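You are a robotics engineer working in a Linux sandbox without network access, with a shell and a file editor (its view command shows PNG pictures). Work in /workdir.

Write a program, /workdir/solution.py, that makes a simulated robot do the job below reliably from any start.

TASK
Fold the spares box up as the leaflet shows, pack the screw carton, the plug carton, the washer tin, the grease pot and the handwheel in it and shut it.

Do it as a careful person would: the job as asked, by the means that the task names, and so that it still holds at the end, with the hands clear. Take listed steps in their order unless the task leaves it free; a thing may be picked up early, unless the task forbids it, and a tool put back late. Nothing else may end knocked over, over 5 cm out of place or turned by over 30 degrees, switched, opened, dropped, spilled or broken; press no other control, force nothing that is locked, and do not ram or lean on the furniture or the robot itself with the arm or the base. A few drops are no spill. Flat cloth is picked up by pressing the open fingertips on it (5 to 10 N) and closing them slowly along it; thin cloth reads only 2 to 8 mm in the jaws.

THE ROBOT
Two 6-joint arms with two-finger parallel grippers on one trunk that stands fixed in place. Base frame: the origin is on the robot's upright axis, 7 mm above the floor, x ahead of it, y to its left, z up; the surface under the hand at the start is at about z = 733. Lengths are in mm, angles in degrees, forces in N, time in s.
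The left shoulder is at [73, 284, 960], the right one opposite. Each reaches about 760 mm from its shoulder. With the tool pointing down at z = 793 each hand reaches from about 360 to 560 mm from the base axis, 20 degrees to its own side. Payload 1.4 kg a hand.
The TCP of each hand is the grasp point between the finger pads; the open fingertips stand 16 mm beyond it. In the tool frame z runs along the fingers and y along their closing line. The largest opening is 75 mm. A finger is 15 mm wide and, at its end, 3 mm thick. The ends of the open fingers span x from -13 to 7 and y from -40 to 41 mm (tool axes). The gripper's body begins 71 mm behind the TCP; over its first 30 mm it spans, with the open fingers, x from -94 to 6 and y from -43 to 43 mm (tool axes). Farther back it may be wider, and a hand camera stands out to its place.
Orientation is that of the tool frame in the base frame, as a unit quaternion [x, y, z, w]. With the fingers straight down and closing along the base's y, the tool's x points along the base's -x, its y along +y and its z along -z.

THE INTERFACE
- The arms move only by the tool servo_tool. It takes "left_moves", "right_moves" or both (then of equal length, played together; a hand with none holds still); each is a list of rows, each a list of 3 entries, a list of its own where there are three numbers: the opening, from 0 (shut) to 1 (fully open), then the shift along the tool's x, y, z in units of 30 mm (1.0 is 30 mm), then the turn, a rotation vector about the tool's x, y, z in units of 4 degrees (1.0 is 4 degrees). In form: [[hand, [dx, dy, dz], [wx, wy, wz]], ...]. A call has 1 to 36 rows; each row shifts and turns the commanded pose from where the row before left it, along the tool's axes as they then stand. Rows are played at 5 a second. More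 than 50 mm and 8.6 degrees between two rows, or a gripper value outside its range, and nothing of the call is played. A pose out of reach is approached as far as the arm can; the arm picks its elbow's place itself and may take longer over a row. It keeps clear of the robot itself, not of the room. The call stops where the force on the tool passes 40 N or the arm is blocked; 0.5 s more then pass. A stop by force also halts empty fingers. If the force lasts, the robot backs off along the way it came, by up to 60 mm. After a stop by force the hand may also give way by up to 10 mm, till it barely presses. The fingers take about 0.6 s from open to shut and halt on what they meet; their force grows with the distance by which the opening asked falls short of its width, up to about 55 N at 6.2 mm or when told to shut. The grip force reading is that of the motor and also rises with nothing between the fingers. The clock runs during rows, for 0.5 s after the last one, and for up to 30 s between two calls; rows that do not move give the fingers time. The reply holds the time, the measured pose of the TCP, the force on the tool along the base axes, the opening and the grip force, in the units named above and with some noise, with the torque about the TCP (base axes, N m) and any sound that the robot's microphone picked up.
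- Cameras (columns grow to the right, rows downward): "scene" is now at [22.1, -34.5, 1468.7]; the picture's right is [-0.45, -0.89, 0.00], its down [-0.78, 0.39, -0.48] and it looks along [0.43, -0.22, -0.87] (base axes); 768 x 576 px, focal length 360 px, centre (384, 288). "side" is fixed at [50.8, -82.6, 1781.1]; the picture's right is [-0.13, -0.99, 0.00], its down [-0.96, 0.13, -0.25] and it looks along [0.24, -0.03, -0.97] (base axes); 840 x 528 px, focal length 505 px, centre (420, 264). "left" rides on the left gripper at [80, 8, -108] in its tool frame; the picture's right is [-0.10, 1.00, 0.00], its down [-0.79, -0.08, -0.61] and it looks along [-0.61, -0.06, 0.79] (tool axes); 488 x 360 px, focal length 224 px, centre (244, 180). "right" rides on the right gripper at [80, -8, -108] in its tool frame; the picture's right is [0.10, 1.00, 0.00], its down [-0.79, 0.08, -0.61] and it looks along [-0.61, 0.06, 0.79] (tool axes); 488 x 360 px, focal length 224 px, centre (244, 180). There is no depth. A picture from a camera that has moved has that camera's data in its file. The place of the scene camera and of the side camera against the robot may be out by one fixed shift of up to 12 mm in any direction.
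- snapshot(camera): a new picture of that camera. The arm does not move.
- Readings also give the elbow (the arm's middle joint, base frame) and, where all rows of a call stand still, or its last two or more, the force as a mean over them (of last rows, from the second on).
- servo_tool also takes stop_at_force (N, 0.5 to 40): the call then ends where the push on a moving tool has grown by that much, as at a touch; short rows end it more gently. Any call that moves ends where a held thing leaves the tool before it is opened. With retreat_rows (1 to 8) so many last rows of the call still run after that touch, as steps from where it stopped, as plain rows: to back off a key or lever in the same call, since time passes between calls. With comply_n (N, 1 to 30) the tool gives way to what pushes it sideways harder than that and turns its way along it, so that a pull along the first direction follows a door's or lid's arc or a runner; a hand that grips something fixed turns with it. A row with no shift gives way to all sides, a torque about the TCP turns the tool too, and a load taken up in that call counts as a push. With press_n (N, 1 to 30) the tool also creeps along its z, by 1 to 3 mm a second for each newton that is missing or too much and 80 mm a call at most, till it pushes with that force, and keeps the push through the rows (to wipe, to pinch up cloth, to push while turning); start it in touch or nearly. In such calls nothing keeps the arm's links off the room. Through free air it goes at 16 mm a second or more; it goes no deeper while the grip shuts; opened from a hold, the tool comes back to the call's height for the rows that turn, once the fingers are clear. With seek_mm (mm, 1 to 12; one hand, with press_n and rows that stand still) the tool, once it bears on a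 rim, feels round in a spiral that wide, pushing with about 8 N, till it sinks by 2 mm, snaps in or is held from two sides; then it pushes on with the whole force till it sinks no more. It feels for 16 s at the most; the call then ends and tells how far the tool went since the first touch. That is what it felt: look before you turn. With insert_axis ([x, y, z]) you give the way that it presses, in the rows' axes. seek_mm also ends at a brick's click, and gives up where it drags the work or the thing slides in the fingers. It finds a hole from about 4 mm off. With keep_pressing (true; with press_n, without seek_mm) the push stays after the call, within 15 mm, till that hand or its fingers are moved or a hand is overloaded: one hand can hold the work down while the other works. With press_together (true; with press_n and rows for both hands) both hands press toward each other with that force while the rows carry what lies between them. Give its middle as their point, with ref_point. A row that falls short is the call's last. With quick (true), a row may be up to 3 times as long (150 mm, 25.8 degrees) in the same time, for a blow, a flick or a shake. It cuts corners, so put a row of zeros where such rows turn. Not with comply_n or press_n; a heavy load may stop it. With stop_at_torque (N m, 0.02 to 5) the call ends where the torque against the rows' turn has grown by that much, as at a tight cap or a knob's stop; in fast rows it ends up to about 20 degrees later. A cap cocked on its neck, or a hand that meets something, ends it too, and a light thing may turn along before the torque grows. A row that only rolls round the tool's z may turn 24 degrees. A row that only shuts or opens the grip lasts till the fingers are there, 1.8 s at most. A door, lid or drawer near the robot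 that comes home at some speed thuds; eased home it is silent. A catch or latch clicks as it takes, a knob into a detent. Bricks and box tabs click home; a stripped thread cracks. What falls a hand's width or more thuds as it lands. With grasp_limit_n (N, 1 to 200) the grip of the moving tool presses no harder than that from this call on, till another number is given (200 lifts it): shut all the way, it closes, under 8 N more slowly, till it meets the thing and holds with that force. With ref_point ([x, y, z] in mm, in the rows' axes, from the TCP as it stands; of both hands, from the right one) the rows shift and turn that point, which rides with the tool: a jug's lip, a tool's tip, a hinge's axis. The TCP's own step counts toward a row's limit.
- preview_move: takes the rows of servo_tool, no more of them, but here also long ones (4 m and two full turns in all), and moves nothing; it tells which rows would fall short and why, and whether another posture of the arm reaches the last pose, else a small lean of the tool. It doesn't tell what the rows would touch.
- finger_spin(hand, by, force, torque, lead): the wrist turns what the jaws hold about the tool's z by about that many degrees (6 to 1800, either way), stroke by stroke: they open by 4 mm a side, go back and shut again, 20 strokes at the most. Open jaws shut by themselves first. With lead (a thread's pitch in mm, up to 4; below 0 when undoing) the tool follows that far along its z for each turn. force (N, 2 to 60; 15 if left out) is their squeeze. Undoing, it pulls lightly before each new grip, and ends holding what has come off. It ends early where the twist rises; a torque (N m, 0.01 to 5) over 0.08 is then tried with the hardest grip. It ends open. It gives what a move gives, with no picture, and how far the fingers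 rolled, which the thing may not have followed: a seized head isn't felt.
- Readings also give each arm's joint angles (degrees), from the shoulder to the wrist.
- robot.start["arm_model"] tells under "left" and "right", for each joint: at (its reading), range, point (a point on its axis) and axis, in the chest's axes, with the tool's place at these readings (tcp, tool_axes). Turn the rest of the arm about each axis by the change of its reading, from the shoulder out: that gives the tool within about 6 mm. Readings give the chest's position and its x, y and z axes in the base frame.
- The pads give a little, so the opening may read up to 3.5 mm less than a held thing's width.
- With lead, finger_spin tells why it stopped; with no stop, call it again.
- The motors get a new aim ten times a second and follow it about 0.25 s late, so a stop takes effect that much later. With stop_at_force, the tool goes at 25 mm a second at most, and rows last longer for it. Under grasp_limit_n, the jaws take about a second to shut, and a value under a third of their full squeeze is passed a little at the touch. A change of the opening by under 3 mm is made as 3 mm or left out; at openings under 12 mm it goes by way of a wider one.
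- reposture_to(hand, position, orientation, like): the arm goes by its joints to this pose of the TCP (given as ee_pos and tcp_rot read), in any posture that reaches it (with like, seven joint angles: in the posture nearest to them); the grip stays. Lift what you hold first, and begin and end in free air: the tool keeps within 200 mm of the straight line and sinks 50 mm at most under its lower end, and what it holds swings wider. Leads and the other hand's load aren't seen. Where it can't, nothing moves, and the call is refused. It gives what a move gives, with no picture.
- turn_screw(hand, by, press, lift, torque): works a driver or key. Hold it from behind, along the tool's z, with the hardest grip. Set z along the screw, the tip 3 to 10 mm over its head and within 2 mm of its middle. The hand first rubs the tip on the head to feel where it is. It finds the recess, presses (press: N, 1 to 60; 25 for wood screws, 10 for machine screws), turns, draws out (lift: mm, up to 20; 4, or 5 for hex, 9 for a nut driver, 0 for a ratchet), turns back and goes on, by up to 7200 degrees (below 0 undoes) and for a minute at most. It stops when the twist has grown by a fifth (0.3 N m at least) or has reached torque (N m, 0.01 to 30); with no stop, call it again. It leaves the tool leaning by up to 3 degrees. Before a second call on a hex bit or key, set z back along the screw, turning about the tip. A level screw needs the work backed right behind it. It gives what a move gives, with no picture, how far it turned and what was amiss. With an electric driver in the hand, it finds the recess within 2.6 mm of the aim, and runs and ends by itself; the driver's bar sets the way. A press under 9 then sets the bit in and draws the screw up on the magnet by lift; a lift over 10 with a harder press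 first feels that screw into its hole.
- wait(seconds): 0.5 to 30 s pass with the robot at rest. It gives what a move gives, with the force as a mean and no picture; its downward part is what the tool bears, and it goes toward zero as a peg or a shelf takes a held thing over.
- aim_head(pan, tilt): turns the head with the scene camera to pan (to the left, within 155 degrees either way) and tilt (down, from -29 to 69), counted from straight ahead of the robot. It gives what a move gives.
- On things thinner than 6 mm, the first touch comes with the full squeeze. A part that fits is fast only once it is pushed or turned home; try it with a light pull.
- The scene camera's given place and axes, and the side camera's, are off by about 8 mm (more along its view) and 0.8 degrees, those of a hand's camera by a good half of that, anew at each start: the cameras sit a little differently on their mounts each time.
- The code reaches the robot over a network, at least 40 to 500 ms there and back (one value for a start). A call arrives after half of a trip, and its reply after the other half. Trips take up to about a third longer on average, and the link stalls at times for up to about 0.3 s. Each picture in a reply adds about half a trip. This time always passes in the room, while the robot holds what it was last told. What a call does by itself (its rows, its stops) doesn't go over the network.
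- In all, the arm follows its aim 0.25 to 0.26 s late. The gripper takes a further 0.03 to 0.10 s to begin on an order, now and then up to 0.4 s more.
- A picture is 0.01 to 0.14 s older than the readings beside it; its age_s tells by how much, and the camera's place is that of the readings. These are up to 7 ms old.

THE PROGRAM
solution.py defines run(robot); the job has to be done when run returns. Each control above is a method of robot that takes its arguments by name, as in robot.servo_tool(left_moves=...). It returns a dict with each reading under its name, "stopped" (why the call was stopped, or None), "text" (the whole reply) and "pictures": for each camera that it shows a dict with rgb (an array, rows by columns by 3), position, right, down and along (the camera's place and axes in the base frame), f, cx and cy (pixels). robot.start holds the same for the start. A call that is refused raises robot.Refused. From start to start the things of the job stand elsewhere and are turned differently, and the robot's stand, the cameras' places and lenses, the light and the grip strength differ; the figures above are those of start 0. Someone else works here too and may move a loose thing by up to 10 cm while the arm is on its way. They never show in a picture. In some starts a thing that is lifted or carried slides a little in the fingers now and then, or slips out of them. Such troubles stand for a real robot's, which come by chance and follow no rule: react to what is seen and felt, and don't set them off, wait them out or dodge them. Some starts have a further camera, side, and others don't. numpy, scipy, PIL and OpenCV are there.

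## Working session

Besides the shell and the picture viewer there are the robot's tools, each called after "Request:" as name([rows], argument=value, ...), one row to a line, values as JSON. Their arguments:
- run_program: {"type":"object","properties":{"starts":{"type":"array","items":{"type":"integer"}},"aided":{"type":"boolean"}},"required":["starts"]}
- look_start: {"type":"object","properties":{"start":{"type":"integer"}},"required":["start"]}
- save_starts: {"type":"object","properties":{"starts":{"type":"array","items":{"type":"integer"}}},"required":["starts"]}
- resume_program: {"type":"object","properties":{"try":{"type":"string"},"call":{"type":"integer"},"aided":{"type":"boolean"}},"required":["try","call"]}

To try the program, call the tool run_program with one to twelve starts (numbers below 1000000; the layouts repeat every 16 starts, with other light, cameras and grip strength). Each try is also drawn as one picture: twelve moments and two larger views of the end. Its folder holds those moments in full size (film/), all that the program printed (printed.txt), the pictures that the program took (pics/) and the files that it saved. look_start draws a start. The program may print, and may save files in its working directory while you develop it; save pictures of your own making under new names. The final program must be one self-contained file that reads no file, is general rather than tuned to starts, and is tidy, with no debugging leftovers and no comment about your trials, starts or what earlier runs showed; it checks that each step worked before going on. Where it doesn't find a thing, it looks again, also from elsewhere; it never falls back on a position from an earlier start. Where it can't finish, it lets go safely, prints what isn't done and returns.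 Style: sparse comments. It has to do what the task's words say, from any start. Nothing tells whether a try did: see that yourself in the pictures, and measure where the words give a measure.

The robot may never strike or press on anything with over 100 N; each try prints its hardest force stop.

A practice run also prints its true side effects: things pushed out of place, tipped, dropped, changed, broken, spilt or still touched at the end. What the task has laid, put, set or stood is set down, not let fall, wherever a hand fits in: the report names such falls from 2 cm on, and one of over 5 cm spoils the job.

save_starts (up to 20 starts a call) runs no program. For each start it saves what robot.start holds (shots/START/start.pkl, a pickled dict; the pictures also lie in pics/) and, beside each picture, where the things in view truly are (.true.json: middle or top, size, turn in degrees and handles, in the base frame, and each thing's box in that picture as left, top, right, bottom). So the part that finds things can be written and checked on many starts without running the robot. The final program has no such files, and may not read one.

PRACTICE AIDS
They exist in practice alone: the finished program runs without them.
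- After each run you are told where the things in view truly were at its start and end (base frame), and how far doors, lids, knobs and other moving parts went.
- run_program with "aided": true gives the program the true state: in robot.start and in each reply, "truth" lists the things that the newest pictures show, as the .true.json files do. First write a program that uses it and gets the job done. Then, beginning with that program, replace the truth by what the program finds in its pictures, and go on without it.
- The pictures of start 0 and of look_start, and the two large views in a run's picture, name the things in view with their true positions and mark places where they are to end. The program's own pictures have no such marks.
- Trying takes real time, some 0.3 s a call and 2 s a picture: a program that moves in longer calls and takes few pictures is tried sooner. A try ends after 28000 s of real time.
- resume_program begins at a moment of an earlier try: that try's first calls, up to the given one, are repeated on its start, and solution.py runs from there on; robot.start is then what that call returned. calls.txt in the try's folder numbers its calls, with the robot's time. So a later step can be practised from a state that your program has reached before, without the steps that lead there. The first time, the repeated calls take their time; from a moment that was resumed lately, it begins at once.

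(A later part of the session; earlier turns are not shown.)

```bash
cd /workdir/src; cat c_rig.py
```

```text
# ---------------------------------------------------------------- moving the arms

LAG = np.array([0.28, 0.68, 0.5, 0.45, 0.45, 0.43])
BACKLASH = np.array([0.15, 0.03, 0.02, 0.02, 0.06, 0.05])
STIFFNESS = np.array([80, 80, 80, 10, 10, 10]) * 1e3
FLEX = np.array([0.4, 0.45, 0.05])
HOME = np.array([0.0, -8.0, 118.0, 70.0, 90.0, 0.0])
PARKS = np.array([(pan, *bent, 90.0, 0.0) for bent in (HOME[1:4], (-30, 115, 80)) for pan in (-45, -25, -65, -85, -5)])
# The robot keeps the other arm farther from an elbow than its true shape calls for.
RADII = arm_balls("left", HOME[None], 0)[1] + np.r_[np.zeros(44), 14, 14, 42, np.zeros(4)]
BULK = [22, 24, 28, 30, 31, 32, 35, 36, 37, 38]


class Step:
    """A waypoint: the tool's point `at` comes to p, turned as R, and pushes there with the force `push`."""

    def __init__(self, p, R, width, at=TIP, push=0 * Z, speed=60.0, hold=0):
        self.p, self.R, self.width, self.at, self.push, self.speed, self.hold = p, R, width, at, push, speed, hold

    def but(self, **changes):
        return Step(**{**vars(self), **changes})

    def shifted(self, shift, **changes):
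        return self.but(p=self.p + shift, **changes)


class Option:
    """One way for a hand to do something, given by its key steps.

    It makes the first `alone` of them before the other hand comes, and presses no nearer than `inland` to the bench's edge."""

    def __init__(self, hand, steps, cost=0.0, way=None, alone=0, inland=15):
        self.hand, self.steps, self.cost, self.way, self.alone, self.inland = hand, steps, cost, way, alone, inland
        self.columns = [np.array([getattr(step, key) for step in steps]) for key in ("p", "R", "width", "at", "push")]
        self.merit, self.balls = -np.inf, None


class Build:
    """How an arm differs from its drawing: in its joints' zeros and play, at its shoulder and at its tool."""

    def __init__(self, hand, errors):
        zeros, play, shift, tilt, self.tool = np.split(errors, (6, 12, 15, 17))
        shoulder = np.array([60.0, 300.0 * SIDE[hand], 960.0])
        self.hand, self.offsets, self.tilt = hand, zeros + play, turned([*tilt, 0])
        self.shift = shift + shoulder - self.tilt @ shoulder

    def angles(self, q):
        return q + self.offsets + sag(self.hand, q + self.offsets)

    def pose(self, q):
        p, R = frames(self.hand, self.angles(q))[2:]
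        return (p + R @ self.tool) @ self.tilt.T + self.shift, self.tilt @ R

    def joints(self, p, R):
        R = self.tilt.T @ R
        q = ik(self.hand, (p - self.shift) @ self.tilt - R @ self.tool, R)
        return q - self.offsets - sag(self.hand, q)

    def balls(self, q, width):
        centres, radii = arm_balls(self.hand, self.angles(q), width, self.tool)
        return centres @ self.tilt.T + self.shift, radii


class Arm:
    """One arm: its readings and what it has been told."""

    def __init__(self, name, reply):
        self.name = name
        self.build, self.doubt = Build(name, np.zeros(20)), 30.0
        self.read(reply)
        self.width, self.astray = self.opening, False
        self.rebase(self.q)

    def read(self, reply):
        self.q = ik(self.name, np.array(reply[self.name + "_ee_pos"]), Rot.from_quat(reply[self.name + "_tcp_rot"]).as_matrix())
        self.opening = reply[self.name + "_opening"]
        self.force = np.array(reply.get(self.name + "_mean force", reply[self.name + "_ft_force"]))

    def rebase(self, told):
        self.aim, self.told = self.q, told
        self.push, self.lead = np.zeros(3), np.zeros(6)

    def posture(self):
        return self.q - BACKLASH * self.lead / LAG

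    def pose(self, q=None, at=0 * Z):
        p, R = self.build.pose(self.posture() if q is None else q)
        return p + R @ at, R

    def reached(self, step):
        """Where a step's point truly is: under a push the hand also bends in a way that isn't read."""
        p, R = self.pose(at=step.at)
        return p - R @ (FLEX * (step.push @ R))

    def joints(self, p, R):
        return self.build.joints(p, R)

    def postures(self, steps):
        return np.reshape([self.joints(step.p - step.R @ step.at, step.R) for step in steps], (-1, 6))

    def strain(self, q, at, push):
        """How far the soft joints must be told beyond q to push with this force."""
        points, axes, p, R = frames(self.name, q + self.build.offsets)
        levers = np.cross(axes, (p + np.einsum("...ij,...j", R, at))[..., None, :] - points)
        return np.degrees(np.einsum("...ij,...j", levers, push) / STIFFNESS)

    def rows(self, steps):
        """The joint angles to be told, the opening and the push, for each fifth of a second."""
        rows = []
        for step in steps:
            p0, R0 = self.pose(self.aim, step.at)
            turn = Rot.from_matrix(R0.T @ step.R).as_rotvec(degrees=True)
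            n = 1 + int(max(np.linalg.norm(step.p - p0) * 5 / step.speed, np.linalg.norm(turn) / 5,
                            np.abs(self.postures([step]) - self.aim).max() / 5, np.linalg.norm(step.push - self.push) / 4))
            t = np.arange(1, n + 1) / n
            R = R0 @ turned(np.outer(t, turn))
            aims = self.joints(p0 + np.outer(t, step.p - p0) - R @ step.at, R)
            rows += self.follow(aims, step.width, step.at, self.push + np.outer(t, step.push - self.push))
            rows += rows[-1:] * step.hold
        return rows

    def follow(self, aims, width, at=TIP, pushes=0 * Z):
        rows, pushes = [], np.broadcast_to(pushes, (len(aims), 3))
        for aim, push, strain in zip(aims, pushes, self.strain(aims, at, pushes)):
            self.lead = np.clip(self.lead + 2.0 * (aim - self.aim), -LAG, LAG)
            self.aim, self.push, self.width = aim, push, width
            rows.append((np.clip(aim + self.lead + strain, Q_LOW, Q_HIGH), width, push))
        return rows


class Rig:
    """Both arms and what stands round them."""

    def __init__(self, robot):
        self.robot = robot
        self.arms = {hand: Arm(hand, robot.start) for hand in HANDS}
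        self.box, self.bench, self.walls, self.spares, self.packed = None, [], [], {}, []
        self.hold, self.heard, self.mishaps, self.eyes = None, "", [], Eyes(self)

    def play(self, rows, **options):
        moves, tolds = {hand: [] for hand in rows}, []
        for k in range(max(map(len, rows.values()))):
            row = [own[min(k, len(own) - 1)] for own in rows.values()]
            for parts in range(1, 40):
                line = np.linspace([self.arms[hand].told for hand in rows], [told for told, _, _ in row], parts + 1)
                _, _, p, R = map(np.array, zip(*map(frames, rows, line.swapaxes(0, 1))))
                shifts = np.einsum("hnji,hnj->hni", R[:, :-1], np.diff(p, axis=1)) / 30
                turns = np.array([Rot.from_matrix(each[:-1].transpose(0, 2, 1) @ each[1:]).as_rotvec(degrees=True) for each in R]) / 4
                if np.linalg.norm(shifts, axis=2).max() < 1.5 and np.linalg.norm(turns, axis=2).max() < 2.1:
                    break
            tolds += list(line[1:])
            for hand, (told, width, _), *own in zip(rows, row, shifts.tolist(), turns.tolist()):
                moves[hand] += [[float(np.clip(width / OPEN, 0, 1)), shift, turn] for shift, turn in zip(*own)]
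                self.arms[hand].told = told
        for k in range(0, len(tolds), 36):
            reply = self.robot.servo_tool(**{hand + "_moves": own[k:k + 36] for hand, own in moves.items()}, **options)
            self.heard += reply["text"]
            for arm in self.arms.values():
                arm.read(reply)
            stopped, short = reply["stopped"], re.findall(r"out of reach.*?row (\d+)", reply["text"])
            if stopped or short:
                # The next rows count from where a stop has left the hand, or from the row that fell short.
                for arm, told in zip(map(self.arms.get, rows), tolds[k + min(map(int, short), default=0) - 1]):
                    arm.rebase(arm.q if stopped else told)
                    arm.astray = True
                if stopped and "left the tool" in stopped:
                    return self.play({hand: own[-1:] * 3 for hand, own in rows.items()}, **options)
                log([reply[key] for key in reply if "out of reach" in key])
                raise Failed(f"the arms were stopped: {stopped or 'out of reach'}")

    def move(self, hand, steps, grip=None):
        """A hand that holds the box down meanwhile leans against this one's push."""
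        rows = {hand: self.arms[hand].rows(steps)}
        if self.hold and steps:
            holder, step, pushes = self.arms[self.hold.hand], self.hold.steps[-1], np.array([push for _, _, push in rows[hand]])
            pushes = step.push - pushes * (1, 1, 0) * np.interp(pushes[:, 2:], (-14, -5), (0, 0.6))
            rows[holder.name] = holder.follow(np.tile(holder.aim, (len(pushes), 1)), step.width, step.at, pushes)
        self.play(rows, **({"grasp_limit_n": grip} if grip else {}))

    def guide(self, hand, steps, near, most, stuck=np.inf):
        """Makes the steps one by one, pushing harder while the hand lags, unless it is stuck so far above one."""
        more = np.zeros(3)
        for step in steps:
            for _ in range(4):
                told = step.but(push=step.push + more)
                self.move(hand, [told])
                off = step.p - self.arms[hand].reached(told)
                more = np.clip(more + off * (0.1, 0.1, 0.35), np.negative(most), most)
                if np.linalg.norm(off * np.sign(most)) < near:
                    break
            log_step(self, hand, told, off)
            if -off[2] > stuck:
                raise Failed("something is in the fingers' way")

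    def things(self, box, without=()):
        """The bench and what is on it, as blocks."""
        return (self.bench * ("bench" not in without) + (box.blocks(without) if box else [])
                + [(box.at(*middle), box.axes @ axes, half) for middle, axes, half in self.packed]
                + [spare.block() for name, spare in self.spares.items() if name not in without])

    def berth(self, balls):
        return block_gaps(balls[:, 1], RADII, self.things(self.box) + self.walls[2:]).min(1)

    def room(self, hand, aims, told, widths, touching=(), box=None):
        """The room that is left in each posture beyond what is needed, and its balls, as told and as they truly lie.

        The fingers' ends may touch the things that are named."""
        arm, box = self.arms[hand], box or self.box
        true, radii = arm.build.balls(aims, widths)
        balls = arm_balls(hand, told, np.max(widths))[0]
        room = 4 * (np.minimum(np.minimum(aims, told) - Q_LOW, Q_HIGH - np.maximum(aims, told)).min(1) - 2)
        every, others = self.things(box), self.walls + self.things(box, touching)
        for centres, part, blocks, needed, weight in (
                (balls, slice(-11), TRUNK, 6, 1), (true, slice(PADS * ("walls" in touching), None), self.walls, 12 + arm.doubt, 1),
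                (true, slice(PADS, -4), every, 5 + arm.doubt, 1.5), (true, slice(PADS), others, 1 + arm.doubt, 3)):
            live = room > -25
            gaps = block_gaps(centres[live, part], radii[part], blocks)
            room[live] = np.minimum(room[live], weight * (gaps.min(1) - needed))
        return room, np.stack([balls, true], 1)

    def inland(self, points):
        """How far points lie from the bench's near edge."""
        middle, axes, half = self.bench[0]
        return (points - middle) @ axes[:, 0] + half[0]

    def apart(self, hand, balls):
        """The room to spare between postures of one arm and the other arm as it stands."""
        other = self.arms[OTHER[hand]]
        told, true = arm_balls(other.name, other.told[None], other.width)[0], other.build.balls(other.q[None], other.width)[0]
        return arm_gaps(balls, np.stack([told, true], 1)[None])[:, 0]

    def rate(self, options, touching=(), box=None):
        """Those of the options, each of as many steps, that can be carried out: the best first.

        If the box that is given lies elsewhere than the true one, they are moved along with it."""
        rated, box = [], box or self.box
        turn = box.axes @ self.box.axes.T
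        for hand, arm in self.arms.items():
            own = [option for option in options if option.hand == hand]
            if not own:
                continue
            p, R, width, at, push = map(np.array, zip(*(option.columns for option in own)))
            p, R, push = (p - self.box.centre) @ turn.T + box.centre, turn @ R, push @ turn.T
            aims = arm.joints(p - np.einsum("...ij,...j", R, at), R)
            reached = ((aims > Q_LOW) & (aims < Q_HIGH)).all((1, 2)) & (np.ptp(aims, axis=1).max(1) < 130)
            kept = np.flatnonzero(reached & ((self.inland(p) > own[0].inland) | (push[..., 2] > -4)).all(1))
            if not len(kept):
                continue
            aims, width, at, push = aims[kept], width[kept], at[kept], push[kept]
            told = aims + arm.strain(aims, at, push)
            room, balls = self.room(hand, aims.reshape(-1, 6), told.reshape(-1, 6), width.ravel(), touching, box)
            merits = merit(room.reshape(width.shape).min(1))
            for mishap in self.mishaps:
                merits -= 8 * np.exp(-np.linalg.norm(aims - mishap[hand], axis=2).min(1) / 20)
            for k, value, own_balls in zip(kept, merits, balls.reshape(width.shape + balls.shape[1:])):
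                if value > -np.inf:
                    own[k].merit, own[k].balls = value - own[k].cost, own_balls[own[k].alone:]
                    rated.append(own[k])
        return sorted(rated, key=lambda option: -option.merit)

    def pair(self, works, holds):
        """The best of the rated options for a hand that works and one that holds against it, and their merit."""
        best, top = (None, None), -np.inf
        for hand in HANDS:
            own = [option for option in holds if option.hand != hand][:600]
            if not own:
                continue
            merits, spots, balls = map(np.array, zip(*((hold.merit, hold.steps[1].p, hold.balls[1:3]) for hold in own)))
            for work in [option for option in works if option.hand == hand][:30]:
                hardest = max(work.steps, key=lambda step: np.hypot(*step.push[:2]))
                totals = work.merit + merits - (np.cross(spots - hardest.p, hardest.push)[:, 2] / 150) ** 2
                left = np.flatnonzero(totals > top)
                bounds = totals[left] + merit(arm_gaps(work.balls, balls[left], BULK).min(0))
                for bound, k in sorted(zip(bounds, left), reverse=True):
                    if bound <= top:
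                        break
                    total = totals[k] + merit(arm_gaps(work.balls, balls[k:k + 1]).min())
                    if total > top:
                        best, top = (work, own[k]), total
        return *best, top

    def route(self, hand, goal, width, berth):
        """Joint angles along a free way to the goal that gives the things such a berth, or None."""
        arm = self.arms[hand]

        def room(aims):
            left, balls = self.room(hand, aims, aims, max(width, arm.opening))
            return np.c_[np.minimum(left - 8, self.apart(hand, balls)), (self.berth(balls) - berth) / 3]

        def line(a, b):
            far = np.linalg.norm(arm.pose(a)[0] - arm.pose(b)[0])
            return np.linspace(a, b, 2 + int(max(np.abs(b - a).max() / 3.5, far / 14)))[1:]

        ends = np.array([arm.aim, goal])
        p, R = arm.pose(ends)
        rng = np.random.default_rng(0)
        nodes = [ends, HOME[None]] + [arm.joints(p + Z * up, R) for up in (30, 70, 130)]
        nodes += [arm.joints(p + rng.normal((0, 0, 60), 50), R) for _ in range(15)]
        nodes += [rng.dirichlet((1, 1, 0.5), 60) @ np.vstack([ends, HOME]) + rng.normal(0, 14, (60, 6))]
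        nodes = np.vstack(nodes)
        free = room(nodes)
        keep = np.r_[True, True, free[2:].min(1) > 0]
        nodes, slack = nodes[keep], np.minimum(free[keep] - 2, 0)
        cost = np.linalg.norm((nodes[:, None] - nodes) * (1, 1, 1, 0.6, 0.6, 0.3), axis=2) + 8
        checked = set()
        for _ in range(250):
            before = dijkstra(cost, indices=1, return_predecessors=True)[1]
            if before[0] < 0:
                break
            way = [0]
            while way[-1] != 1:
                way.append(before[way[-1]])
            for a, b in zip(way, way[1:]):
                aims = line(nodes[a], nodes[b])
                k = np.arange(1, len(aims) + 1)[:, None]
                if (a, b) not in checked and (room(aims) < np.minimum(np.minimum(slack[a] + k, slack[b] + len(k) - k), 0)).any():
                    cost[a, b] = cost[b, a] = 0
                    break
                checked.add((a, b))
            else:
                return np.vstack([line(nodes[a], nodes[b])[::-2][::-1] for a, b in zip(way, way[1:])])
        return None

    def go(self, hand, goal, width):
        for berth in (35, 18, -50):
            aims = self.route(hand, goal, width, berth)
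            if aims is not None:
                break
            log('berth', berth)
        else:
            raise Failed(f"there is no free way for the {hand} arm")
        arm = self.arms[hand]
        self.play({hand: arm.follow(aims, width)})
        if arm.astray or (np.abs(arm.q - arm.told) > 3).any():
            log('DRIFT', hand, (arm.q - arm.told).round(1))
            p, R = frames(hand, arm.told)[2:]
            with suppress(self.robot.Refused):
                arm.read(self.robot.reposture_to(hand=hand, position=list(p), orientation=list(Rot.from_matrix(R).as_quat())))
                arm.astray = False

    def travel(self, hand, step):
        self.go(hand, self.arms[hand].postures([step])[0], step.width)

    def park(self, *hands, clear_of=None):
        for hand in hands:
            room, balls = self.room(hand, PARKS, PARKS, OPEN)
            if clear_of is not None:
                room = np.minimum(room, arm_gaps(balls, clear_of[None])[:, 0] / 3)
            for aim in PARKS[np.argsort(-np.minimum(room, 20), kind="stable")[:3]]:
                with suppress(Failed):
                    if np.abs(self.arms[hand].aim - aim).max() > 2:
                        self.go(hand, aim, self.arms[hand].width)
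                    break

    def make_way(self, hand, steps):
        """Parks the other arm clear of these steps."""
        aims = self.arms[hand].postures(steps)
        self.park(OTHER[hand], clear_of=self.room(hand, aims, aims, OPEN)[1])

    def let_go(self):
        """Eases the hands off whatever they touch, the one that holds last, and takes them away."""
        hands = sorted(HANDS, key=lambda hand: bool(self.hold) and hand == self.hold.hand)
        self.hold = None
        for arm in map(self.arms.get, hands):
            with suppress(Failed):
                if self.room(arm.name, arm.q[None], arm.q[None], arm.opening)[0][0] < 10:
                    here = Step(*arm.pose(at=TIP), min(arm.opening + 18, OPEN), speed=40)
                    self.move(arm.name, [here.but(width=arm.width), here.but(hold=4)])
                    ways = [here.shifted(50 * unit(Z * up - here.R[:, 2])) for up in (0, 1, 4)]
                    aims = arm.postures(ways)
                    self.move(arm.name, [ways[self.room(arm.name, aims, aims, here.width)[0].argmax()]])
                self.park(arm.name)


def arm_gaps(a, b, part=slice(None)):
    """The room between each posture a of one arm and each series of postures b of the other.

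    It is the least of that as they are told, as they lie, and if the first slips to where it is told."""
    flat = b.reshape(-1, *b.shape[2:])
    gaps = [ball_gaps(a[:, i, part], flat[:, k, part], RADII[part]) - needed for i, k, needed in ((0, 0, 14), (1, 1, 12), (0, 1, 8))]
    return np.reshape(gaps, (3, len(a), *b.shape[:2])).min((0, 3))


def merit(room):
    return np.where(room > -2, -25 * np.exp(-room / 14), -np.inf)
```

```bash
cd /workdir/src; cat d_see.py
```

```text
# ---------------------------------------------------------------- seeing

BENCH_HEIGHT = 740.0
MOUNTS = {"left": ((79.7, 8.1, -108.1), (-0.4974, -0.5472, 1.6015)), "right": ((80.7, -8.3, -107.3), (-0.5342, -0.4841, 1.4144))}
FINGER_OUTLINE = np.array([(9.8, 19, -48), (6, 7.5, -10.5), (6, 2.7, 16), (6, 0, 16), (-7, 0, 16), (-40, -0.3, -34)])


def rim_samples():
    """Points along the edges of each panel, the way out of the panel there, and whether that edge is a cut one."""
    rows = []
    for index, (_, _, _, flat) in enumerate(PANELS.values()):
        for a, b in zip(flat, np.roll(flat, -1, 0)):
            out = unit(np.cross(b - a, Z))
            out *= np.sign(out @ (a - flat.mean(0)))
            for point in np.linspace(a, b, 2 * int(np.linalg.norm(b - a) / 7) + 1)[1::2]:
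                cut = all(cv2.pointPolygonTest(np.float32(other[3][:, :2]), tuple((point + out)[:2]), False) < 0 for other in PANELS.values())
                rows.append((index, point, out, cut))
    return [np.array(column) for column in zip(*rows)]


RIM_PANEL, RIM_POINT, RIM_OUT, RIM_CUT = rim_samples()
RIM_EDGE = np.cumsum(np.r_[0, (np.diff(RIM_PANEL) != 0) | (np.abs(np.diff(RIM_OUT, axis=0)).max(1) > 0.01)])


def rim(box):
    """The rim's points in the room, with the ways out and the panels' normals."""
    shifts, turns = (np.array(part)[RIM_PANEL] for part in zip(*map(box.pose, PANELS)))
    return shifts + np.einsum("nij,nj->ni", turns, RIM_POINT), np.einsum("nij,nj->ni", turns, RIM_OUT), turns[..., 2]


class Lens:
    def __init__(self, place, axes, f, centre):
        self.place, self.axes, self.f, self.centre = place, axes, f, centre

    def pixels(self, points):
        seen = (points - self.place) @ self.axes
        return np.clip(seen[..., :2] * self.f / np.maximum(seen[..., 2:], 1.0), -2e4, 2e4) + self.centre

    def on_level(self, pixels, z):
        rays = (pixels - self.centre) / self.f @ self.axes.T[:2] + self.axes[:, 2]
        return self.place + rays * (z - self.place[2]) / np.minimum(rays[..., 2:], -0.05)

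    def edges(self, points, alongs, outs):
        """The pixels of points on edges, and the edges' normals in the picture."""
        at = self.pixels(points)
        normals = unit(self.pixels(points + alongs) - at)[:, ::-1] * (-1, 1)
        return at, normals * np.sign(((self.pixels(points + outs) - at) * normals).sum(1))[:, None]


def sample(image, pixels):
    return map_coordinates(image, [pixels[..., 1], pixels[..., 0]], np.float32, order=1)


def across(image, at, normals, offsets):
    return sample(image, at[:, None] + normals[:, None] * np.reshape(offsets, (-1, 1)))


class View:
    """A picture with its colours sorted. The bench, told from the grey of the robot below, gives the camera's colour cast."""

    def __init__(self, camera, picture, cast=None):
        self.camera, self.picture = camera, picture
        self.q, self.mount, self.arms = None, None, []
        self.rgb = cv2.GaussianBlur(np.float32(picture["rgb"]), (0, 0), 0.8)
        r, g, b = np.moveaxis(self.rgb, 2, 0)
        warm, golden = (r - g) / (r + g + 8), (g - b) / (g + b + 8)
        bench = (warm < np.median(warm[-40:, 150:340]) - 0.05) & (golden > -0.02)
        if bench.sum() > (500 if cast is None else 5000):
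            cast = np.median([warm[bench], golden[bench]], 1) - (-0.095, 0.04)
        self.cast = cast
        self.warm, self.golden = np.subtract([warm, golden], np.reshape((0.02, 0.06) if cast is None else cast, (2, 1, 1)))
        self.ruddy = r - g
        self.card = (np.abs(self.warm - 0.095) < 0.05) & (np.abs(self.golden - 0.135) < 0.08)
        self.green = (self.warm < -0.045) & (self.golden > -0.04)
        level = np.median(np.r_[g[self.green | self.card], 90])
        self.pale = (np.abs(self.warm + 0.005) < 0.04) & (g > 1.05 * level)
        patches = cv2.connectedComponents(np.uint8(self.rgb.max(2) < 0.6 * level))[1]
        self.dark = ~np.isin(patches, [0, *patches[-1]])
        self.kind = np.float32(self.card) - (self.green | self.pale)
        self.light = np.log(r + 12)

    def lens(self, errors):
        """The errors are the camera's turn, that of its focal length in percent, and those of what carries it."""
        picture = self.picture
        if self.camera == "scene":
            place = picture["position"] + errors[4:]
            axes = turned(errors[:3]) @ Rot.from_matrix(np.transpose([picture[key] for key in ("right", "down", "along")])).as_matrix()
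        else:
            p, R = Build(self.camera, errors[4:]).pose(self.q)
            place = p + R @ (MOUNTS[self.camera][0] + self.mount)
            axes = R @ turned(errors[:3]) @ Rot.from_rotvec(MOUNTS[self.camera][1]).as_matrix()
        return Lens(place, axes, picture["f"] * (1 + errors[3] / 100), np.array([picture["cx"], picture["cy"]]) - 0.5)

    def cover(self, lens, box):
        mask = np.zeros(self.card.shape, np.uint8)
        for name in PANELS:
            cv2.fillPoly(mask, [np.int32(lens.pixels(box.outline(name)).round())], 1)
        return mask

    def misfit(self, lens, box):
        """The share of bare bench where the box should be."""
        inside = cv2.erode(self.cover(lens, box), np.ones((5, 5))) > 0
        return self.green[inside].sum() / ((self.green | self.card)[inside].sum() + 1)

    def past_arms(self, lens):
        clear = np.pad(np.ones(np.subtract(self.card.shape, 4), np.uint8), 2)
        for centres, radii in self.arms:
            for pixel, depth, radius in zip(lens.pixels(centres), (centres - lens.place) @ lens.axes[:, 2], radii):
                if depth > 1.5 * radius + 10:
                    cv2.circle(clear, tuple(map(int, pixel)), int(lens.f * (radius + 2) / depth), 0, -1)
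        return clear

    def likeness(self, lens, clear, box, names):
        """How well the picture bears out the faces and edges of these panels, and the row of flutes in the cut ones."""
        points, outs, faces = rim(box)
        own = np.isin(RIM_PANEL, [list(PANELS).index(name) for name in names])
        own[own] = ~box.hides(lens.place, points[own] + outs[own])
        points, outs, faces = points[own], outs[own], faces[own]
        alongs, sights = np.cross(outs, faces), unit(lens.place - points)
        facing, at = (outs * sights).sum(1) > 0, lens.pixels(points)
        weight = np.minimum(np.linalg.norm(lens.pixels(points + 7 * alongs) - at, axis=1), 7) * sample(clear, at)
        near = points + np.multiply.outer(np.arange(-1.5, 2) * FLUTE / 4, alongs)
        waves = (sample(self.light, lens.pixels(near)) * np.exp(2j * np.pi / FLUTE * (near * alongs).sum(2))).mean(0)
        signs = [3 * waves / (np.abs(waves) + 0.05) * RIM_CUT[own] * facing]
        for face in (faces, -faces):
            sides = across(self.light, *lens.edges(points + face * CARD / 2, alongs, np.cross(alongs, sights)), (-1, 1))
            signs.append(np.tanh((sides[:, 1] - sides[:, 0]) / 0.3) * (facing | ((face * sights).sum(1) > 0)))
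        by_edge = weight * signs @ (RIM_EDGE[own, None] == np.unique(RIM_EDGE[own]))
        return np.abs(by_edge).sum() + 0.16 * self.kind[(self.cover(lens, box) & clear) > 0].sum()

    def skyline(self, lens, box):
        """Which of the rim's points lie on the box's outline, with their pixels and normals."""
        points, outs, faces = rim(box)
        alongs = np.cross(outs, faces)
        aside = np.cross(alongs, points - lens.place)
        aside *= np.sign((aside * outs).sum(1))[:, None]
        lift = np.sign((aside * faces).sum(1))[:, None] * CARD / 2
        at, normals = lens.edges(points + lift * faces, alongs, unit(aside))
        free = across(self.cover(lens, box), at, normals, (2, 5, 8)).max(1) == 0
        free &= (at > 3).all(1) & (at < 2 * lens.centre - 3).all(1)
        return free, at[free], normals[free]

    def card_edges(self, at, normals, reach):
        """How far along each normal the card ends; nan where it doesn't."""
        offsets = np.arange(-reach - 3, reach + 3.1, 0.5)
        kind, ruddy = (across(image, at, normals, offsets) for image in (self.kind, self.ruddy))
        drop = ruddy[:, 4:-8] - ruddy[:, 8:-4]
        score = drop * (kind[:, :-12] > 0.5) * (kind[:, 12:] < -0.5) * (1 - 0.5 * np.abs(offsets[6:-6]) / reach)
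        rows, k = np.arange(len(at)), score[:, 1:-1].argmax(1) + 1
        before, peak, after = drop[rows, k - 1], drop[rows, k], drop[rows, k + 1]
        found = (score[rows, k] > 3) & (peak >= np.maximum(before, after))
        return np.where(found, offsets[k + 6] + 0.25 * (before - after) / np.minimum(before - 2 * peak + after, -1e-6), np.nan)


def mount_error(view):
    """How far a hand's camera sits from its nominal place, from the outline of the open fingers."""
    corners = FINGER_OUTLINE + Y * OPEN / 2
    points, alongs = [], []
    for side, (a, b, count) in product((1, -1), zip(corners, corners[1:], (12, 8, 3, 3, 12))):
        points += list(np.linspace(a, b, count + 2)[1:-1] * (1, side, 1))
        alongs += [unit(b - a) * (side, 1, side)] * count
    points, picture = np.array(points), view.picture
    place, turn = MOUNTS[view.camera]
    lens = Lens(place, Rot.from_rotvec(turn).as_matrix(), picture["f"], np.array([picture["cx"], picture["cy"]]) - 0.5)
    normals = unit(lens.pixels(points + alongs) - lens.pixels(points))[:, ::-1] * (-1, 1)
    slopes = np.gradient(view.rgb[..., :2].max(2))[::-1]

    def contrast(pixels):
        return sum(sample(slope, pixels) * normals[:, k] for k, slope in enumerate(slopes))

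    shifts = np.array(list(product(np.arange(-16.5, 17, 1.5), repeat=3)))
    shift = shifts[np.tanh(contrast(lens.pixels(points - shifts[:, None])) / 4).mean(1).argmax()]
    for reach in (4, 2.5, 2):
        tried = lens.pixels(points - shift) + np.multiply.outer(np.arange(-reach, reach + 0.1, 0.25), normals)
        edges = tried[contrast(tried).argmax(0), np.arange(len(points))]
        shift = least_squares(lambda s: ((lens.pixels(points - s) - edges) * normals).sum(1), shift, loss="soft_l1", f_scale=0.4).x
    return shift


class Tracker:
    """A Kalman filter over the box's place and angles and the errors of the cameras and arms."""

    PARTS = {"place": np.r_[0:4], "angles": np.r_[4:19], "scene": np.r_[19:26], "left": np.r_[26:50], "right": np.r_[50:74]}
    PLAY = np.array([0.1, 0.15, 0.2, 0.4, 0.3, 0.3])
    HAND = np.r_[0.5, 0.5, 0.5, 1, 0.6, 1.5, 1.5, 5, 1.5, 5, PLAY, 12, 6, 6, 0.8, 0.8, 2, 2, 2]

    def __init__(self):
        self.state = np.zeros(74)
        self.spread = np.diag(np.r_[0, 0, 8, 0, 0, np.full(14, 0.4), 0.6, 0.6, 0.6, 1, 6, 6, 8, self.HAND, self.HAND] ** 2)
        self.postures = dict.fromkeys(HANDS, 0.0)

    @staticmethod
    def box_of(state):
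        return Box(state[:3], state[3], zip(PANELS, state[4:19]))

    @property
    def box(self):
        return self.box_of(self.state)

    @box.setter
    def box(self, box):
        self.state[:19] = [*box.centre, box.yaw, *box.angles.values()]

    def lens(self, view):
        return view.lens(self.state[self.PARTS[view.camera]])

    def build(self, hand):
        return Build(hand, self.state[self.PARTS[hand][4:]])

    def doubt(self, shift=0.0, turn=0.0, angles=()):
        more = np.r_[shift, shift, 0, turn, [dict(angles).get(name, 0) for name in PANELS]]
        self.spread[:19, :19] += np.diag(more ** 2)

    def loosen(self, hand, q):
        """What is known of the joints' play fades as the arm moves."""
        kept = np.exp(-np.linalg.norm(q - self.postures[hand]) / 60)
        play = self.PARTS[hand][10:16]
        self.state[play] *= kept
        self.spread[play] *= kept
        self.spread[:, play] *= kept
        self.spread[play, play] += (1 - kept ** 2) * self.PLAY ** 2
        self.postures[hand] = q

    def update(self, view):
        """Fits the box's outline to a picture. Returns how many points of it agree."""
        def outline(state):
            return view.lens(state[self.PARTS[view.camera]]).pixels(rim(self.box_of(state))[0])

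        if view.camera in HANDS:
            self.loosen(view.camera, view.q)
        state, first = self.state, outline(self.state)
        slopes = np.zeros((*first.shape, len(state)))
        for k in np.r_[0:19, self.PARTS[view.camera]]:
            slopes[..., k] = (outline(state + 0.05 * np.eye(len(state))[k]) - first) / 0.05
        for reach in (45, 30, 20, 13, 8, 5, 3, 2):
            lens, box = view.lens(state[self.PARTS[view.camera]]), self.box_of(state)
            free, at, normals = view.skyline(lens, box)
            J = np.einsum("ni,nik->nk", normals, slopes[free])
            unsure = 3 * np.sqrt(np.einsum("nk,nk->n", J @ self.spread, J)) + 4
            if reach > 1.5 * unsure.max(initial=4):
                continue
            off = view.card_edges(at, normals, reach)
            misfit = off + J @ (state - self.state)
            found = np.abs(misfit) < 1.5 * unsure
            J, misfit, left = J[found], misfit[found], off[found]
            for _ in range(6):
                noise = (0.5 + reach / 8) ** 2 * (1 + (4 * left / reach) ** 2) ** (1 if reach > 5 else 2)
                gain = np.linalg.solve(J @ self.spread @ J.T + np.diag(noise), J @ self.spread).T
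                left = misfit - J @ gain @ misfit
            state = self.state + gain @ misfit
        agreeing = int((np.abs(left) < 0.8).sum())
        if agreeing < max(10, 0.6 * len(left)):
            return 0
        self.state, self.spread = state, self.spread - gain @ J @ self.spread
        self.spread = (self.spread + self.spread.T) / 2
        return agreeing


class TopView:
    """A picture redrawn from above, as if all of it lay at one height."""

    def __init__(self, view, lens, middle, size, step, yaw=0.0):
        ticks = np.arange(-size / 2, size / 2 + step / 2, step)
        self.view, self.step = view, step
        self.points = middle + ticks[:, None, None] * heading(yaw + 90) + ticks[:, None] * heading(yaw)
        self.pixels = np.float32(lens.pixels(self.points))

    def of(self, image):
        return cv2.remap(np.float32(image), self.pixels, None, cv2.INTER_LINEAR)

    def stencil(self, polygons, reach):
        n = int(reach / self.step)
        fine = np.zeros((8 * n + 4,) * 2, np.float32)
        for polygon in polygons:
            cv2.fillPoly(fine, [np.int32(polygon[:, :2] * 4 / self.step + 4 * n + 2)], 1)
        return cv2.resize(fine, (2 * n + 1,) * 2, interpolation=cv2.INTER_AREA)

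    def best(self, scores):
        k = np.unravel_index(scores.argmax(), scores.shape)
        return scores[k], self.points[k]


def slid(image, stencil):
    return cv2.filter2D(image, -1, stencil, borderType=cv2.BORDER_CONSTANT)


def find_box(view, lens, box):
    """The likeliest places for a box that is folded like this one."""
    plan = TopView(view, lens, np.array([400, 0, box.centre[2]]), 1300, 4)
    card, other = plan.of(view.card), plan.of(view.kind < 0)
    found = []
    for yaw in range(-180, 180, 3):
        outlines = (lens.pixels(box.moved(box.centre, yaw).outline(name)) for name in PANELS)
< truncated lines 296-298 >
...shape)), yaw))
    return [box.moved(centre, yaw) for _, centre, yaw in sorted(found, key=lambda each: -each[0])[:6]]


def find_room(view, lens, z):
    """The bench, and the walls and the leaflet that stand at it, as blocks."""
    plan = TopView(view, lens, np.array([300, 0, z]), 1600, 3)
    green = cv2.morphologyEx(np.uint8(plan.of(view.green & (view.rgb[..., 1] > 35)) > 0.5), cv2.MORPH_OPEN, np.ones((5, 5)))
    border = plan.points[green > cv2.erode(green, np.ones((3, 3)))]

    def bounds(yaw):
        points = border @ rot(Z, yaw)
        low, high = np.percentile(points, (1.5, 98.5), axis=0)
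        return (np.minimum(np.abs(points - low), np.abs(points - high))[:, :2] < 4).sum(), low, high

    yaw = max(np.arange(-20, 70, 0.5), key=lambda yaw: bounds(yaw)[0])
    axes, (_, low, high) = rot(Z, yaw), bounds(yaw)
    strip = np.stack(np.broadcast_arrays(high[0] - np.arange(100.0, 145)[:, None], np.arange(low[1], high[1]), z), -1)
    bare, pale, card = (sample(np.float32(mask), lens.pixels(strip @ axes.T)) for mask in (view.green, view.pale, view.card))
    paper = np.convolve((pale + card - 3 * bare)[:9].mean(0), np.ones(420), "valid")
    edge = np.argmax(paper - np.arange(len(paper)) / 5)
    foot = strip[0, edge] - X * np.clip(pale[:, edge + 20:edge + 70].sum(0).mean(), 15, 35)
    return [block(0 * Z, axes, low - 40 * Z, high + 300 * Y)], [
        block(0 * Z, axes, (high[0], -2e3, 0), (2e3, 2e3, 2e3)), block(0 * Z, axes, (-500, low[1], 0), (2e3, -2e3, 2e3)),
        block(axes @ foot, axes @ rot(Y, 22.2), 0 * Z, (50, 435, 319))]


class Spare:
    """A thing to be packed. It shows its colour between two depths below its top, and may have a mark in the middle.

    One with a hub, given by its width and the height of its foot, is held by that."""

    def __init__(self, size, depths, colour, mark=None, hub=None):
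        self.size, self.depths, self.colour, self.mark, self.hub = np.array(size, float), depths, colour, mark, hub
        self.round = size[0] == size[1]
        self.radius = np.linalg.norm(self.outline(0)[0])
        self.foot, self.yaw, self.tries = None, 0.0, 0

    def block(self):
        half = self.size * (0.45 if self.round else 0.5)
        return block(self.foot, rot(Z, self.yaw), half * (-1, -1, 0), (*half[:2], self.size[2]))

    def outline(self, yaw):
        if self.round:
            return np.array([heading(deg) for deg in range(0, 360, 20)]) * self.size[0] / 2
        return np.array([(-1, -1, 0), (1, -1, 0), (1, 1, 0), (-1, 1, 0)]) * self.size / 2 @ rot(Z, yaw).T

    def find(self, view, lens, near, size, walls=()):
        """Looks for it on a square round a point of what it stands on. Returns its foot and yaw, or None."""
        top = near + self.size[2] * Z
        for size, step, turn in ((size, 2, 15), (24, 1, 2)):
            plan = TopView(view, lens, top, size + 110, step)
            own = cv2.morphologyEx(plan.of(self.colour(view)), cv2.MORPH_CLOSE, np.ones((9 // step | 1,) * 2))
            weight = np.float32((np.abs(plan.points - top).max(2) < size / 2) & (block_gaps(plan.points, 10, walls) > 0))
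            if self.mark:
                weight *= np.minimum(8 * cv2.blur(plan.of(self.mark(view)), (16 // step + 1,) * 2), 1)
            found = []
            for yaw in (0,) if self.round else range(0, 180, turn):
                rims = lens.on_level(lens.pixels(np.vstack([top + self.outline(yaw) - depth * Z for depth in self.depths])), top[2])
                shape = plan.stencil([cv2.convexHull(np.float32(rims - top)[:, :2].copy())[:, 0]], 70)
                ring = cv2.dilate(shape, np.ones((12 // step + 1,) * 2)) - shape
                found.append((*plan.best(weight * slid(own, shape / shape.sum() - ring / ring.sum())), yaw))
            score, top, yaw = max(found, key=lambda each: each[0])
        for reach in (13, 10) if self.mark and view.camera in HANDS else ():
            marked = plan.of(self.mark(view)) * (np.linalg.norm(plan.points - top, axis=2) < reach) + 1e-9
            top = np.tensordot(marked, plan.points) / marked.sum(dtype=float)
        return (top - self.size[2] * Z, yaw) if score > 0.45 else None


def spares():
    return {
        "screw carton": Spare((68, 44, 22), (0, 22), lambda view: view.golden < -0.1),
        "plug carton": Spare((54, 40, 22), (0, 22), lambda view: (view.golden > 0.3) & (view.warm < 0.25)),
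        "washer tin": Spare((46, 46, 20), (0, 0), lambda view: view.pale),
        "grease pot": Spare((40, 40, 24), (0, 8), lambda view: view.warm > 0.25),
        "handwheel": Spare((46, 46, 24), (12, 24), lambda view: view.dark, lambda view: view.golden > 0.17, (22, 12)),
    }


def best_of(fits):
    return max(fits, key=lambda fit: fit[1])


class Eyes:
    """Keeps the rig's knowledge of the box, the spares and its own arms up to date."""

    def __init__(self, rig):
        self.rig, self.tracker = rig, Tracker()
        self.casts, self.mounts, self.rng = {}, {hand: [] for hand in HANDS}, np.random.default_rng(0)

    def view(self, camera):
        arms, reply = self.rig.arms, self.rig.robot.wait(seconds=0.5)
        view = View(camera, self.rig.robot.snapshot(camera=camera)["pictures"][camera], self.casts.get(camera))
        self.casts[camera] = view.cast
        for arm in arms.values():
            arm.read(reply)
            centres, radii = arm.build.balls(arm.q[None], arm.opening)
            view.arms.append((centres[0], radii))
        if camera in HANDS:
            mounts = self.mounts[camera]
            if len(mounts) < 7 and arms[camera].opening > OPEN - 1:
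                mounts.append(mount_error(view))
            view.q, view.mount = arms[camera].posture(), np.median(mounts, 0)
        return view

    def fitted(self, views, box, *doubts):
        """What the tracker would make of these pictures, starting from this box, and how many points then agree."""
        tracker = deepcopy(self.tracker)
        tracker.box = box
        tracker.doubt(*doubts)
        return tracker, sum(map(tracker.update, views))

    def believe(self, tracker, agreeing):
        self.tracker, self.rig.box = tracker, tracker.box
        for hand, arm in self.rig.arms.items():
            arm.build = tracker.build(hand)
        return agreeing

    def locate(self, view, box):
        return best_of(self.fitted([view], each, 12, 2) for each in [box] + find_box(view, self.tracker.lens(view), box))

    def confirm(self):
        view = self.view("scene")
        if view.misfit(self.tracker.lens(view), self.rig.box) > 0.04:
            raise Failed("the box has moved")

    def track(self, hands=(), shift=3, turn=1):
        """Finds the box again, which has most likely moved no further than this. Returns how far it has."""
        box, views = self.rig.box, [self.view(camera) for camera in ("scene", *hands)]
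        tracker, agreeing = self.fitted(views, box, shift, turn)
        if not agreeing or views[0].misfit(tracker.lens(views[0]), tracker.box) > 0.04:
            log('LOST', agreeing, round(views[0].misfit(tracker.lens(views[0]), tracker.box), 3))
            tracker, agreeing = self.fitted(views, self.locate(views[0], box)[0].box, 12, 3)
        if not agreeing:
            raise Failed("the box is not to be seen")
        self.believe(tracker, agreeing)
        return box.distance(tracker.box)

    def gauge(self, shapes, views=()):
        """Finds out which of these sets of angles the box has. Returns whether all the pictures bear that out."""
        views, names = views or [self.view(camera) for camera in ("scene", *HANDS)], list(shapes[0])

        def fit(box, doubt=20):
            return self.fitted(views, box, 8, 3, {name: doubt if name in names else 1 for name in list(PANELS)[1:]})

        fits, others = [fit(self.rig.box)], [self.rig.box.folded(shape) for shape in ({}, *shapes[::len(shapes) // 6])]
        if best_of(fits)[1] < 40:
            fits += map(fit, others)
            log('GLOST', [fit[1] for fit in fits])
        if best_of(fits)[1] < 40:
            fits += [fit(self.locate(views[0], other)[0].box) for other in others]
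            log([fit[1] for fit in fits[-len(others):]])
        tracker = best_of(fits)[0]
        box, lenses, moving = tracker.box, [tracker.lens(view) for view in views], borne_by(names)
        clears = [view.past_arms(lens) for view, lens in zip(views, lenses)]

        @cache
        def score(angles):
            shape = box.folded(dict(zip(names, angles)))
            return sum(view.likeness(lens, clear, shape, moving) for view, lens, clear in zip(views, lenses, clears))

        best = [tuple(shape[name] for name in names) for shape in (*shapes, box.angles)]
        for step in (2, 1, 1):
            best = [near for angles in sorted(set(best), key=score)[-5:] for near in product(*((a - step, a, a + step) for a in angles))]
        box = self.rig.box.moved(box.centre, box.yaw).folded(dict(zip(names, max(best, key=score))))
        agreeing = self.believe(*fit(box, 1.5))
        log_gauge(self, names, views, box)
        misfits = [view.misfit(self.tracker.lens(view), self.rig.box) for view in views]
        log(*[] if agreeing > 30 and misfits[0] < 0.025 and max(misfits) < 0.1 else ['UNSURE', agreeing, np.round(misfits, 3) * 100])
        return agreeing > 30 and misfits[0] < 0.025 and max(misfits) < 0.1 and self.rig.inland(box.centre) > 0

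    def inspect(self, shapes):
        """Gauges from three sides: with the arms out of the way, and then with each hand in turn."""
        rig = self.rig
        for _ in range(3):
            rig.park(*HANDS)
            views = [self.view("scene")]
            if "back wall" in shapes[0]:
                self.gauge(shapes, views)
            target = np.mean([rig.box.outline(name).mean(0) for name in shapes[0]], 0)
            for hand in HANDS:
                sights = unit(target - [self.tracker.lens(view).place for view in views])
                for option in sorted(self.lookouts([hand], [target]), key=lambda option: max(sights @ unit(target - option.steps[0].p)))[:3]:
                    with suppress(Failed):
                        rig.travel(hand, option.steps[0])
                        views.append(self.view(hand))
                        break
                rig.park(hand)
            if self.gauge(shapes, views):
                return
        raise Failed("the box is not to be seen")

    def survey(self):
        rig, blank = self.rig, Box((400, 0, BENCH_HEIGHT), 0)
        for pan, tilt in ((-5, 62), (15, 66), (-25, 55)):
            rig.robot.aim_head(pan=pan, tilt=tilt)
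            view = self.view("scene")
            rig.bench, rig.walls = find_room(view, self.tracker.lens(view), BENCH_HEIGHT)
            rig.park(*HANDS)
            tracker, agreeing = self.locate(self.view("scene"), blank)
            if agreeing > 60:
                break
        else:
            raise Failed("the flat box is not to be seen")
        self.believe(tracker, agreeing)
        self.look_round()
        for hand in HANDS:
            self.calibrate(hand)
        self.look_round()
        for name in spares().keys() - rig.spares.keys():
            self.search(name)

    def look_round(self):
        rig, view = self.rig, self.view("scene")
        self.believe(*self.fitted([view], rig.box))
        rig.bench, rig.walls = find_room(view, self.tracker.lens(view), rig.box.centre[2])
        for name in spares():
            self.spot(name, view)

    def count_spares(self):
        if self.rig.spares:
            self.rig.park(*HANDS)
            view = self.glance("scene")
            for name in self.rig.spares:
                self.spot(name, view, 260)

    def glance(self, camera):
        view = self.view(camera)
        self.believe(*self.fitted([view], self.rig.box, 1, 0.4))
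        return view

    def spot(self, name, view, size=None):
        """Looks for a spare on a square round its last place, or on all of the bench."""
        rig = self.rig
        spare, z, lens = rig.spares.get(name) or spares()[name], rig.box.centre[2], self.tracker.lens(view)
        found = spare.find(view, lens, spare.foot if size else np.array([480, -80, z]), size or 760, rig.walls)
        if found:
            foot, spare.yaw = found
            if size and view.camera in HANDS and np.linalg.norm(foot - spare.foot) < 30:
                # A flat view tells little about the distance.
                sight = unit(foot - lens.place)
                ahead = unit(sight * (1, 1, 0))
                foot = foot - ahead * (ahead @ (foot - spare.foot)) * np.interp(-sight[2], (0.62, 0.78), (0.9, 0))
            spare.foot, rig.spares[name] = np.array([*foot[:2], z + CARD * rig.box.holds(foot)]), spare
            log_spot(self, name, view)
        return bool(found)

    def search(self, name):
        rig = self.rig
        rig.park(*HANDS)
        if self.spot(name, self.glance("scene")):
            return
        for x, y in ((0, -300), (0, 0), (150, -450), (-100, -450), (180, -150), (-150, -150)):
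            for option in self.lookouts(HANDS, [rig.box.at(x, y, 0)], 60)[:1]:
                with suppress(Failed):
                    rig.travel(option.hand, option.steps[0])
                    if self.spot(name, self.glance(option.hand)) or self.spot(name, self.glance("scene")):
                        return
        raise Failed(f"the {name} is not to be seen")

    def lookouts(self, hands, targets, count=150):
        """Free postures from which a hand's camera sees one of these points."""
        rig, rng, options = self.rig, self.rng, []
        for hand, target, _ in product(hands, targets, range(count)):
            R = leaning(*rng.uniform(0, (360, 360, 38)))
            sight = R @ (-0.45, 0, 0.89)
            if sight[2] < -0.65:
                options.append(Option(hand, [Step(target - sight * rng.uniform(230, 330), R, OPEN, np.array(MOUNTS[hand][0]))]))
        return [option for option in rig.rate(options)
                if option.merit > -10 and rig.berth(option.balls) > 45 and rig.apart(option.hand, option.balls) > 12]

    def calibrate(self, hand):
        rig, arm = self.rig, self.rig.arms[hand]
        targets = [rig.box.at(x, y, 0) for x, y in ((-90, -120), (90, -120), (100, 100), (0, -100))]
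        goals = arm.postures([option.steps[0] for option in self.lookouts([hand], targets)])
        visited, good = [], 0
        while good < 6:
            if len(visited) >= min(len(goals), 14):
                raise Failed(f"the {hand} camera does not find the box")
            novelty = np.linalg.norm(goals[:, None] - visited, axis=2).min(1) if visited else -np.abs(goals - goals.mean(0)).sum(1)
            visited.append(goals[novelty.argmax()])
            with suppress(Failed):
                rig.go(hand, visited[-1], OPEN)
                good += self.believe(*self.fitted([self.view(hand)], rig.box)) > 25
        rig.park(hand)
        arm.doubt = 0.0
```

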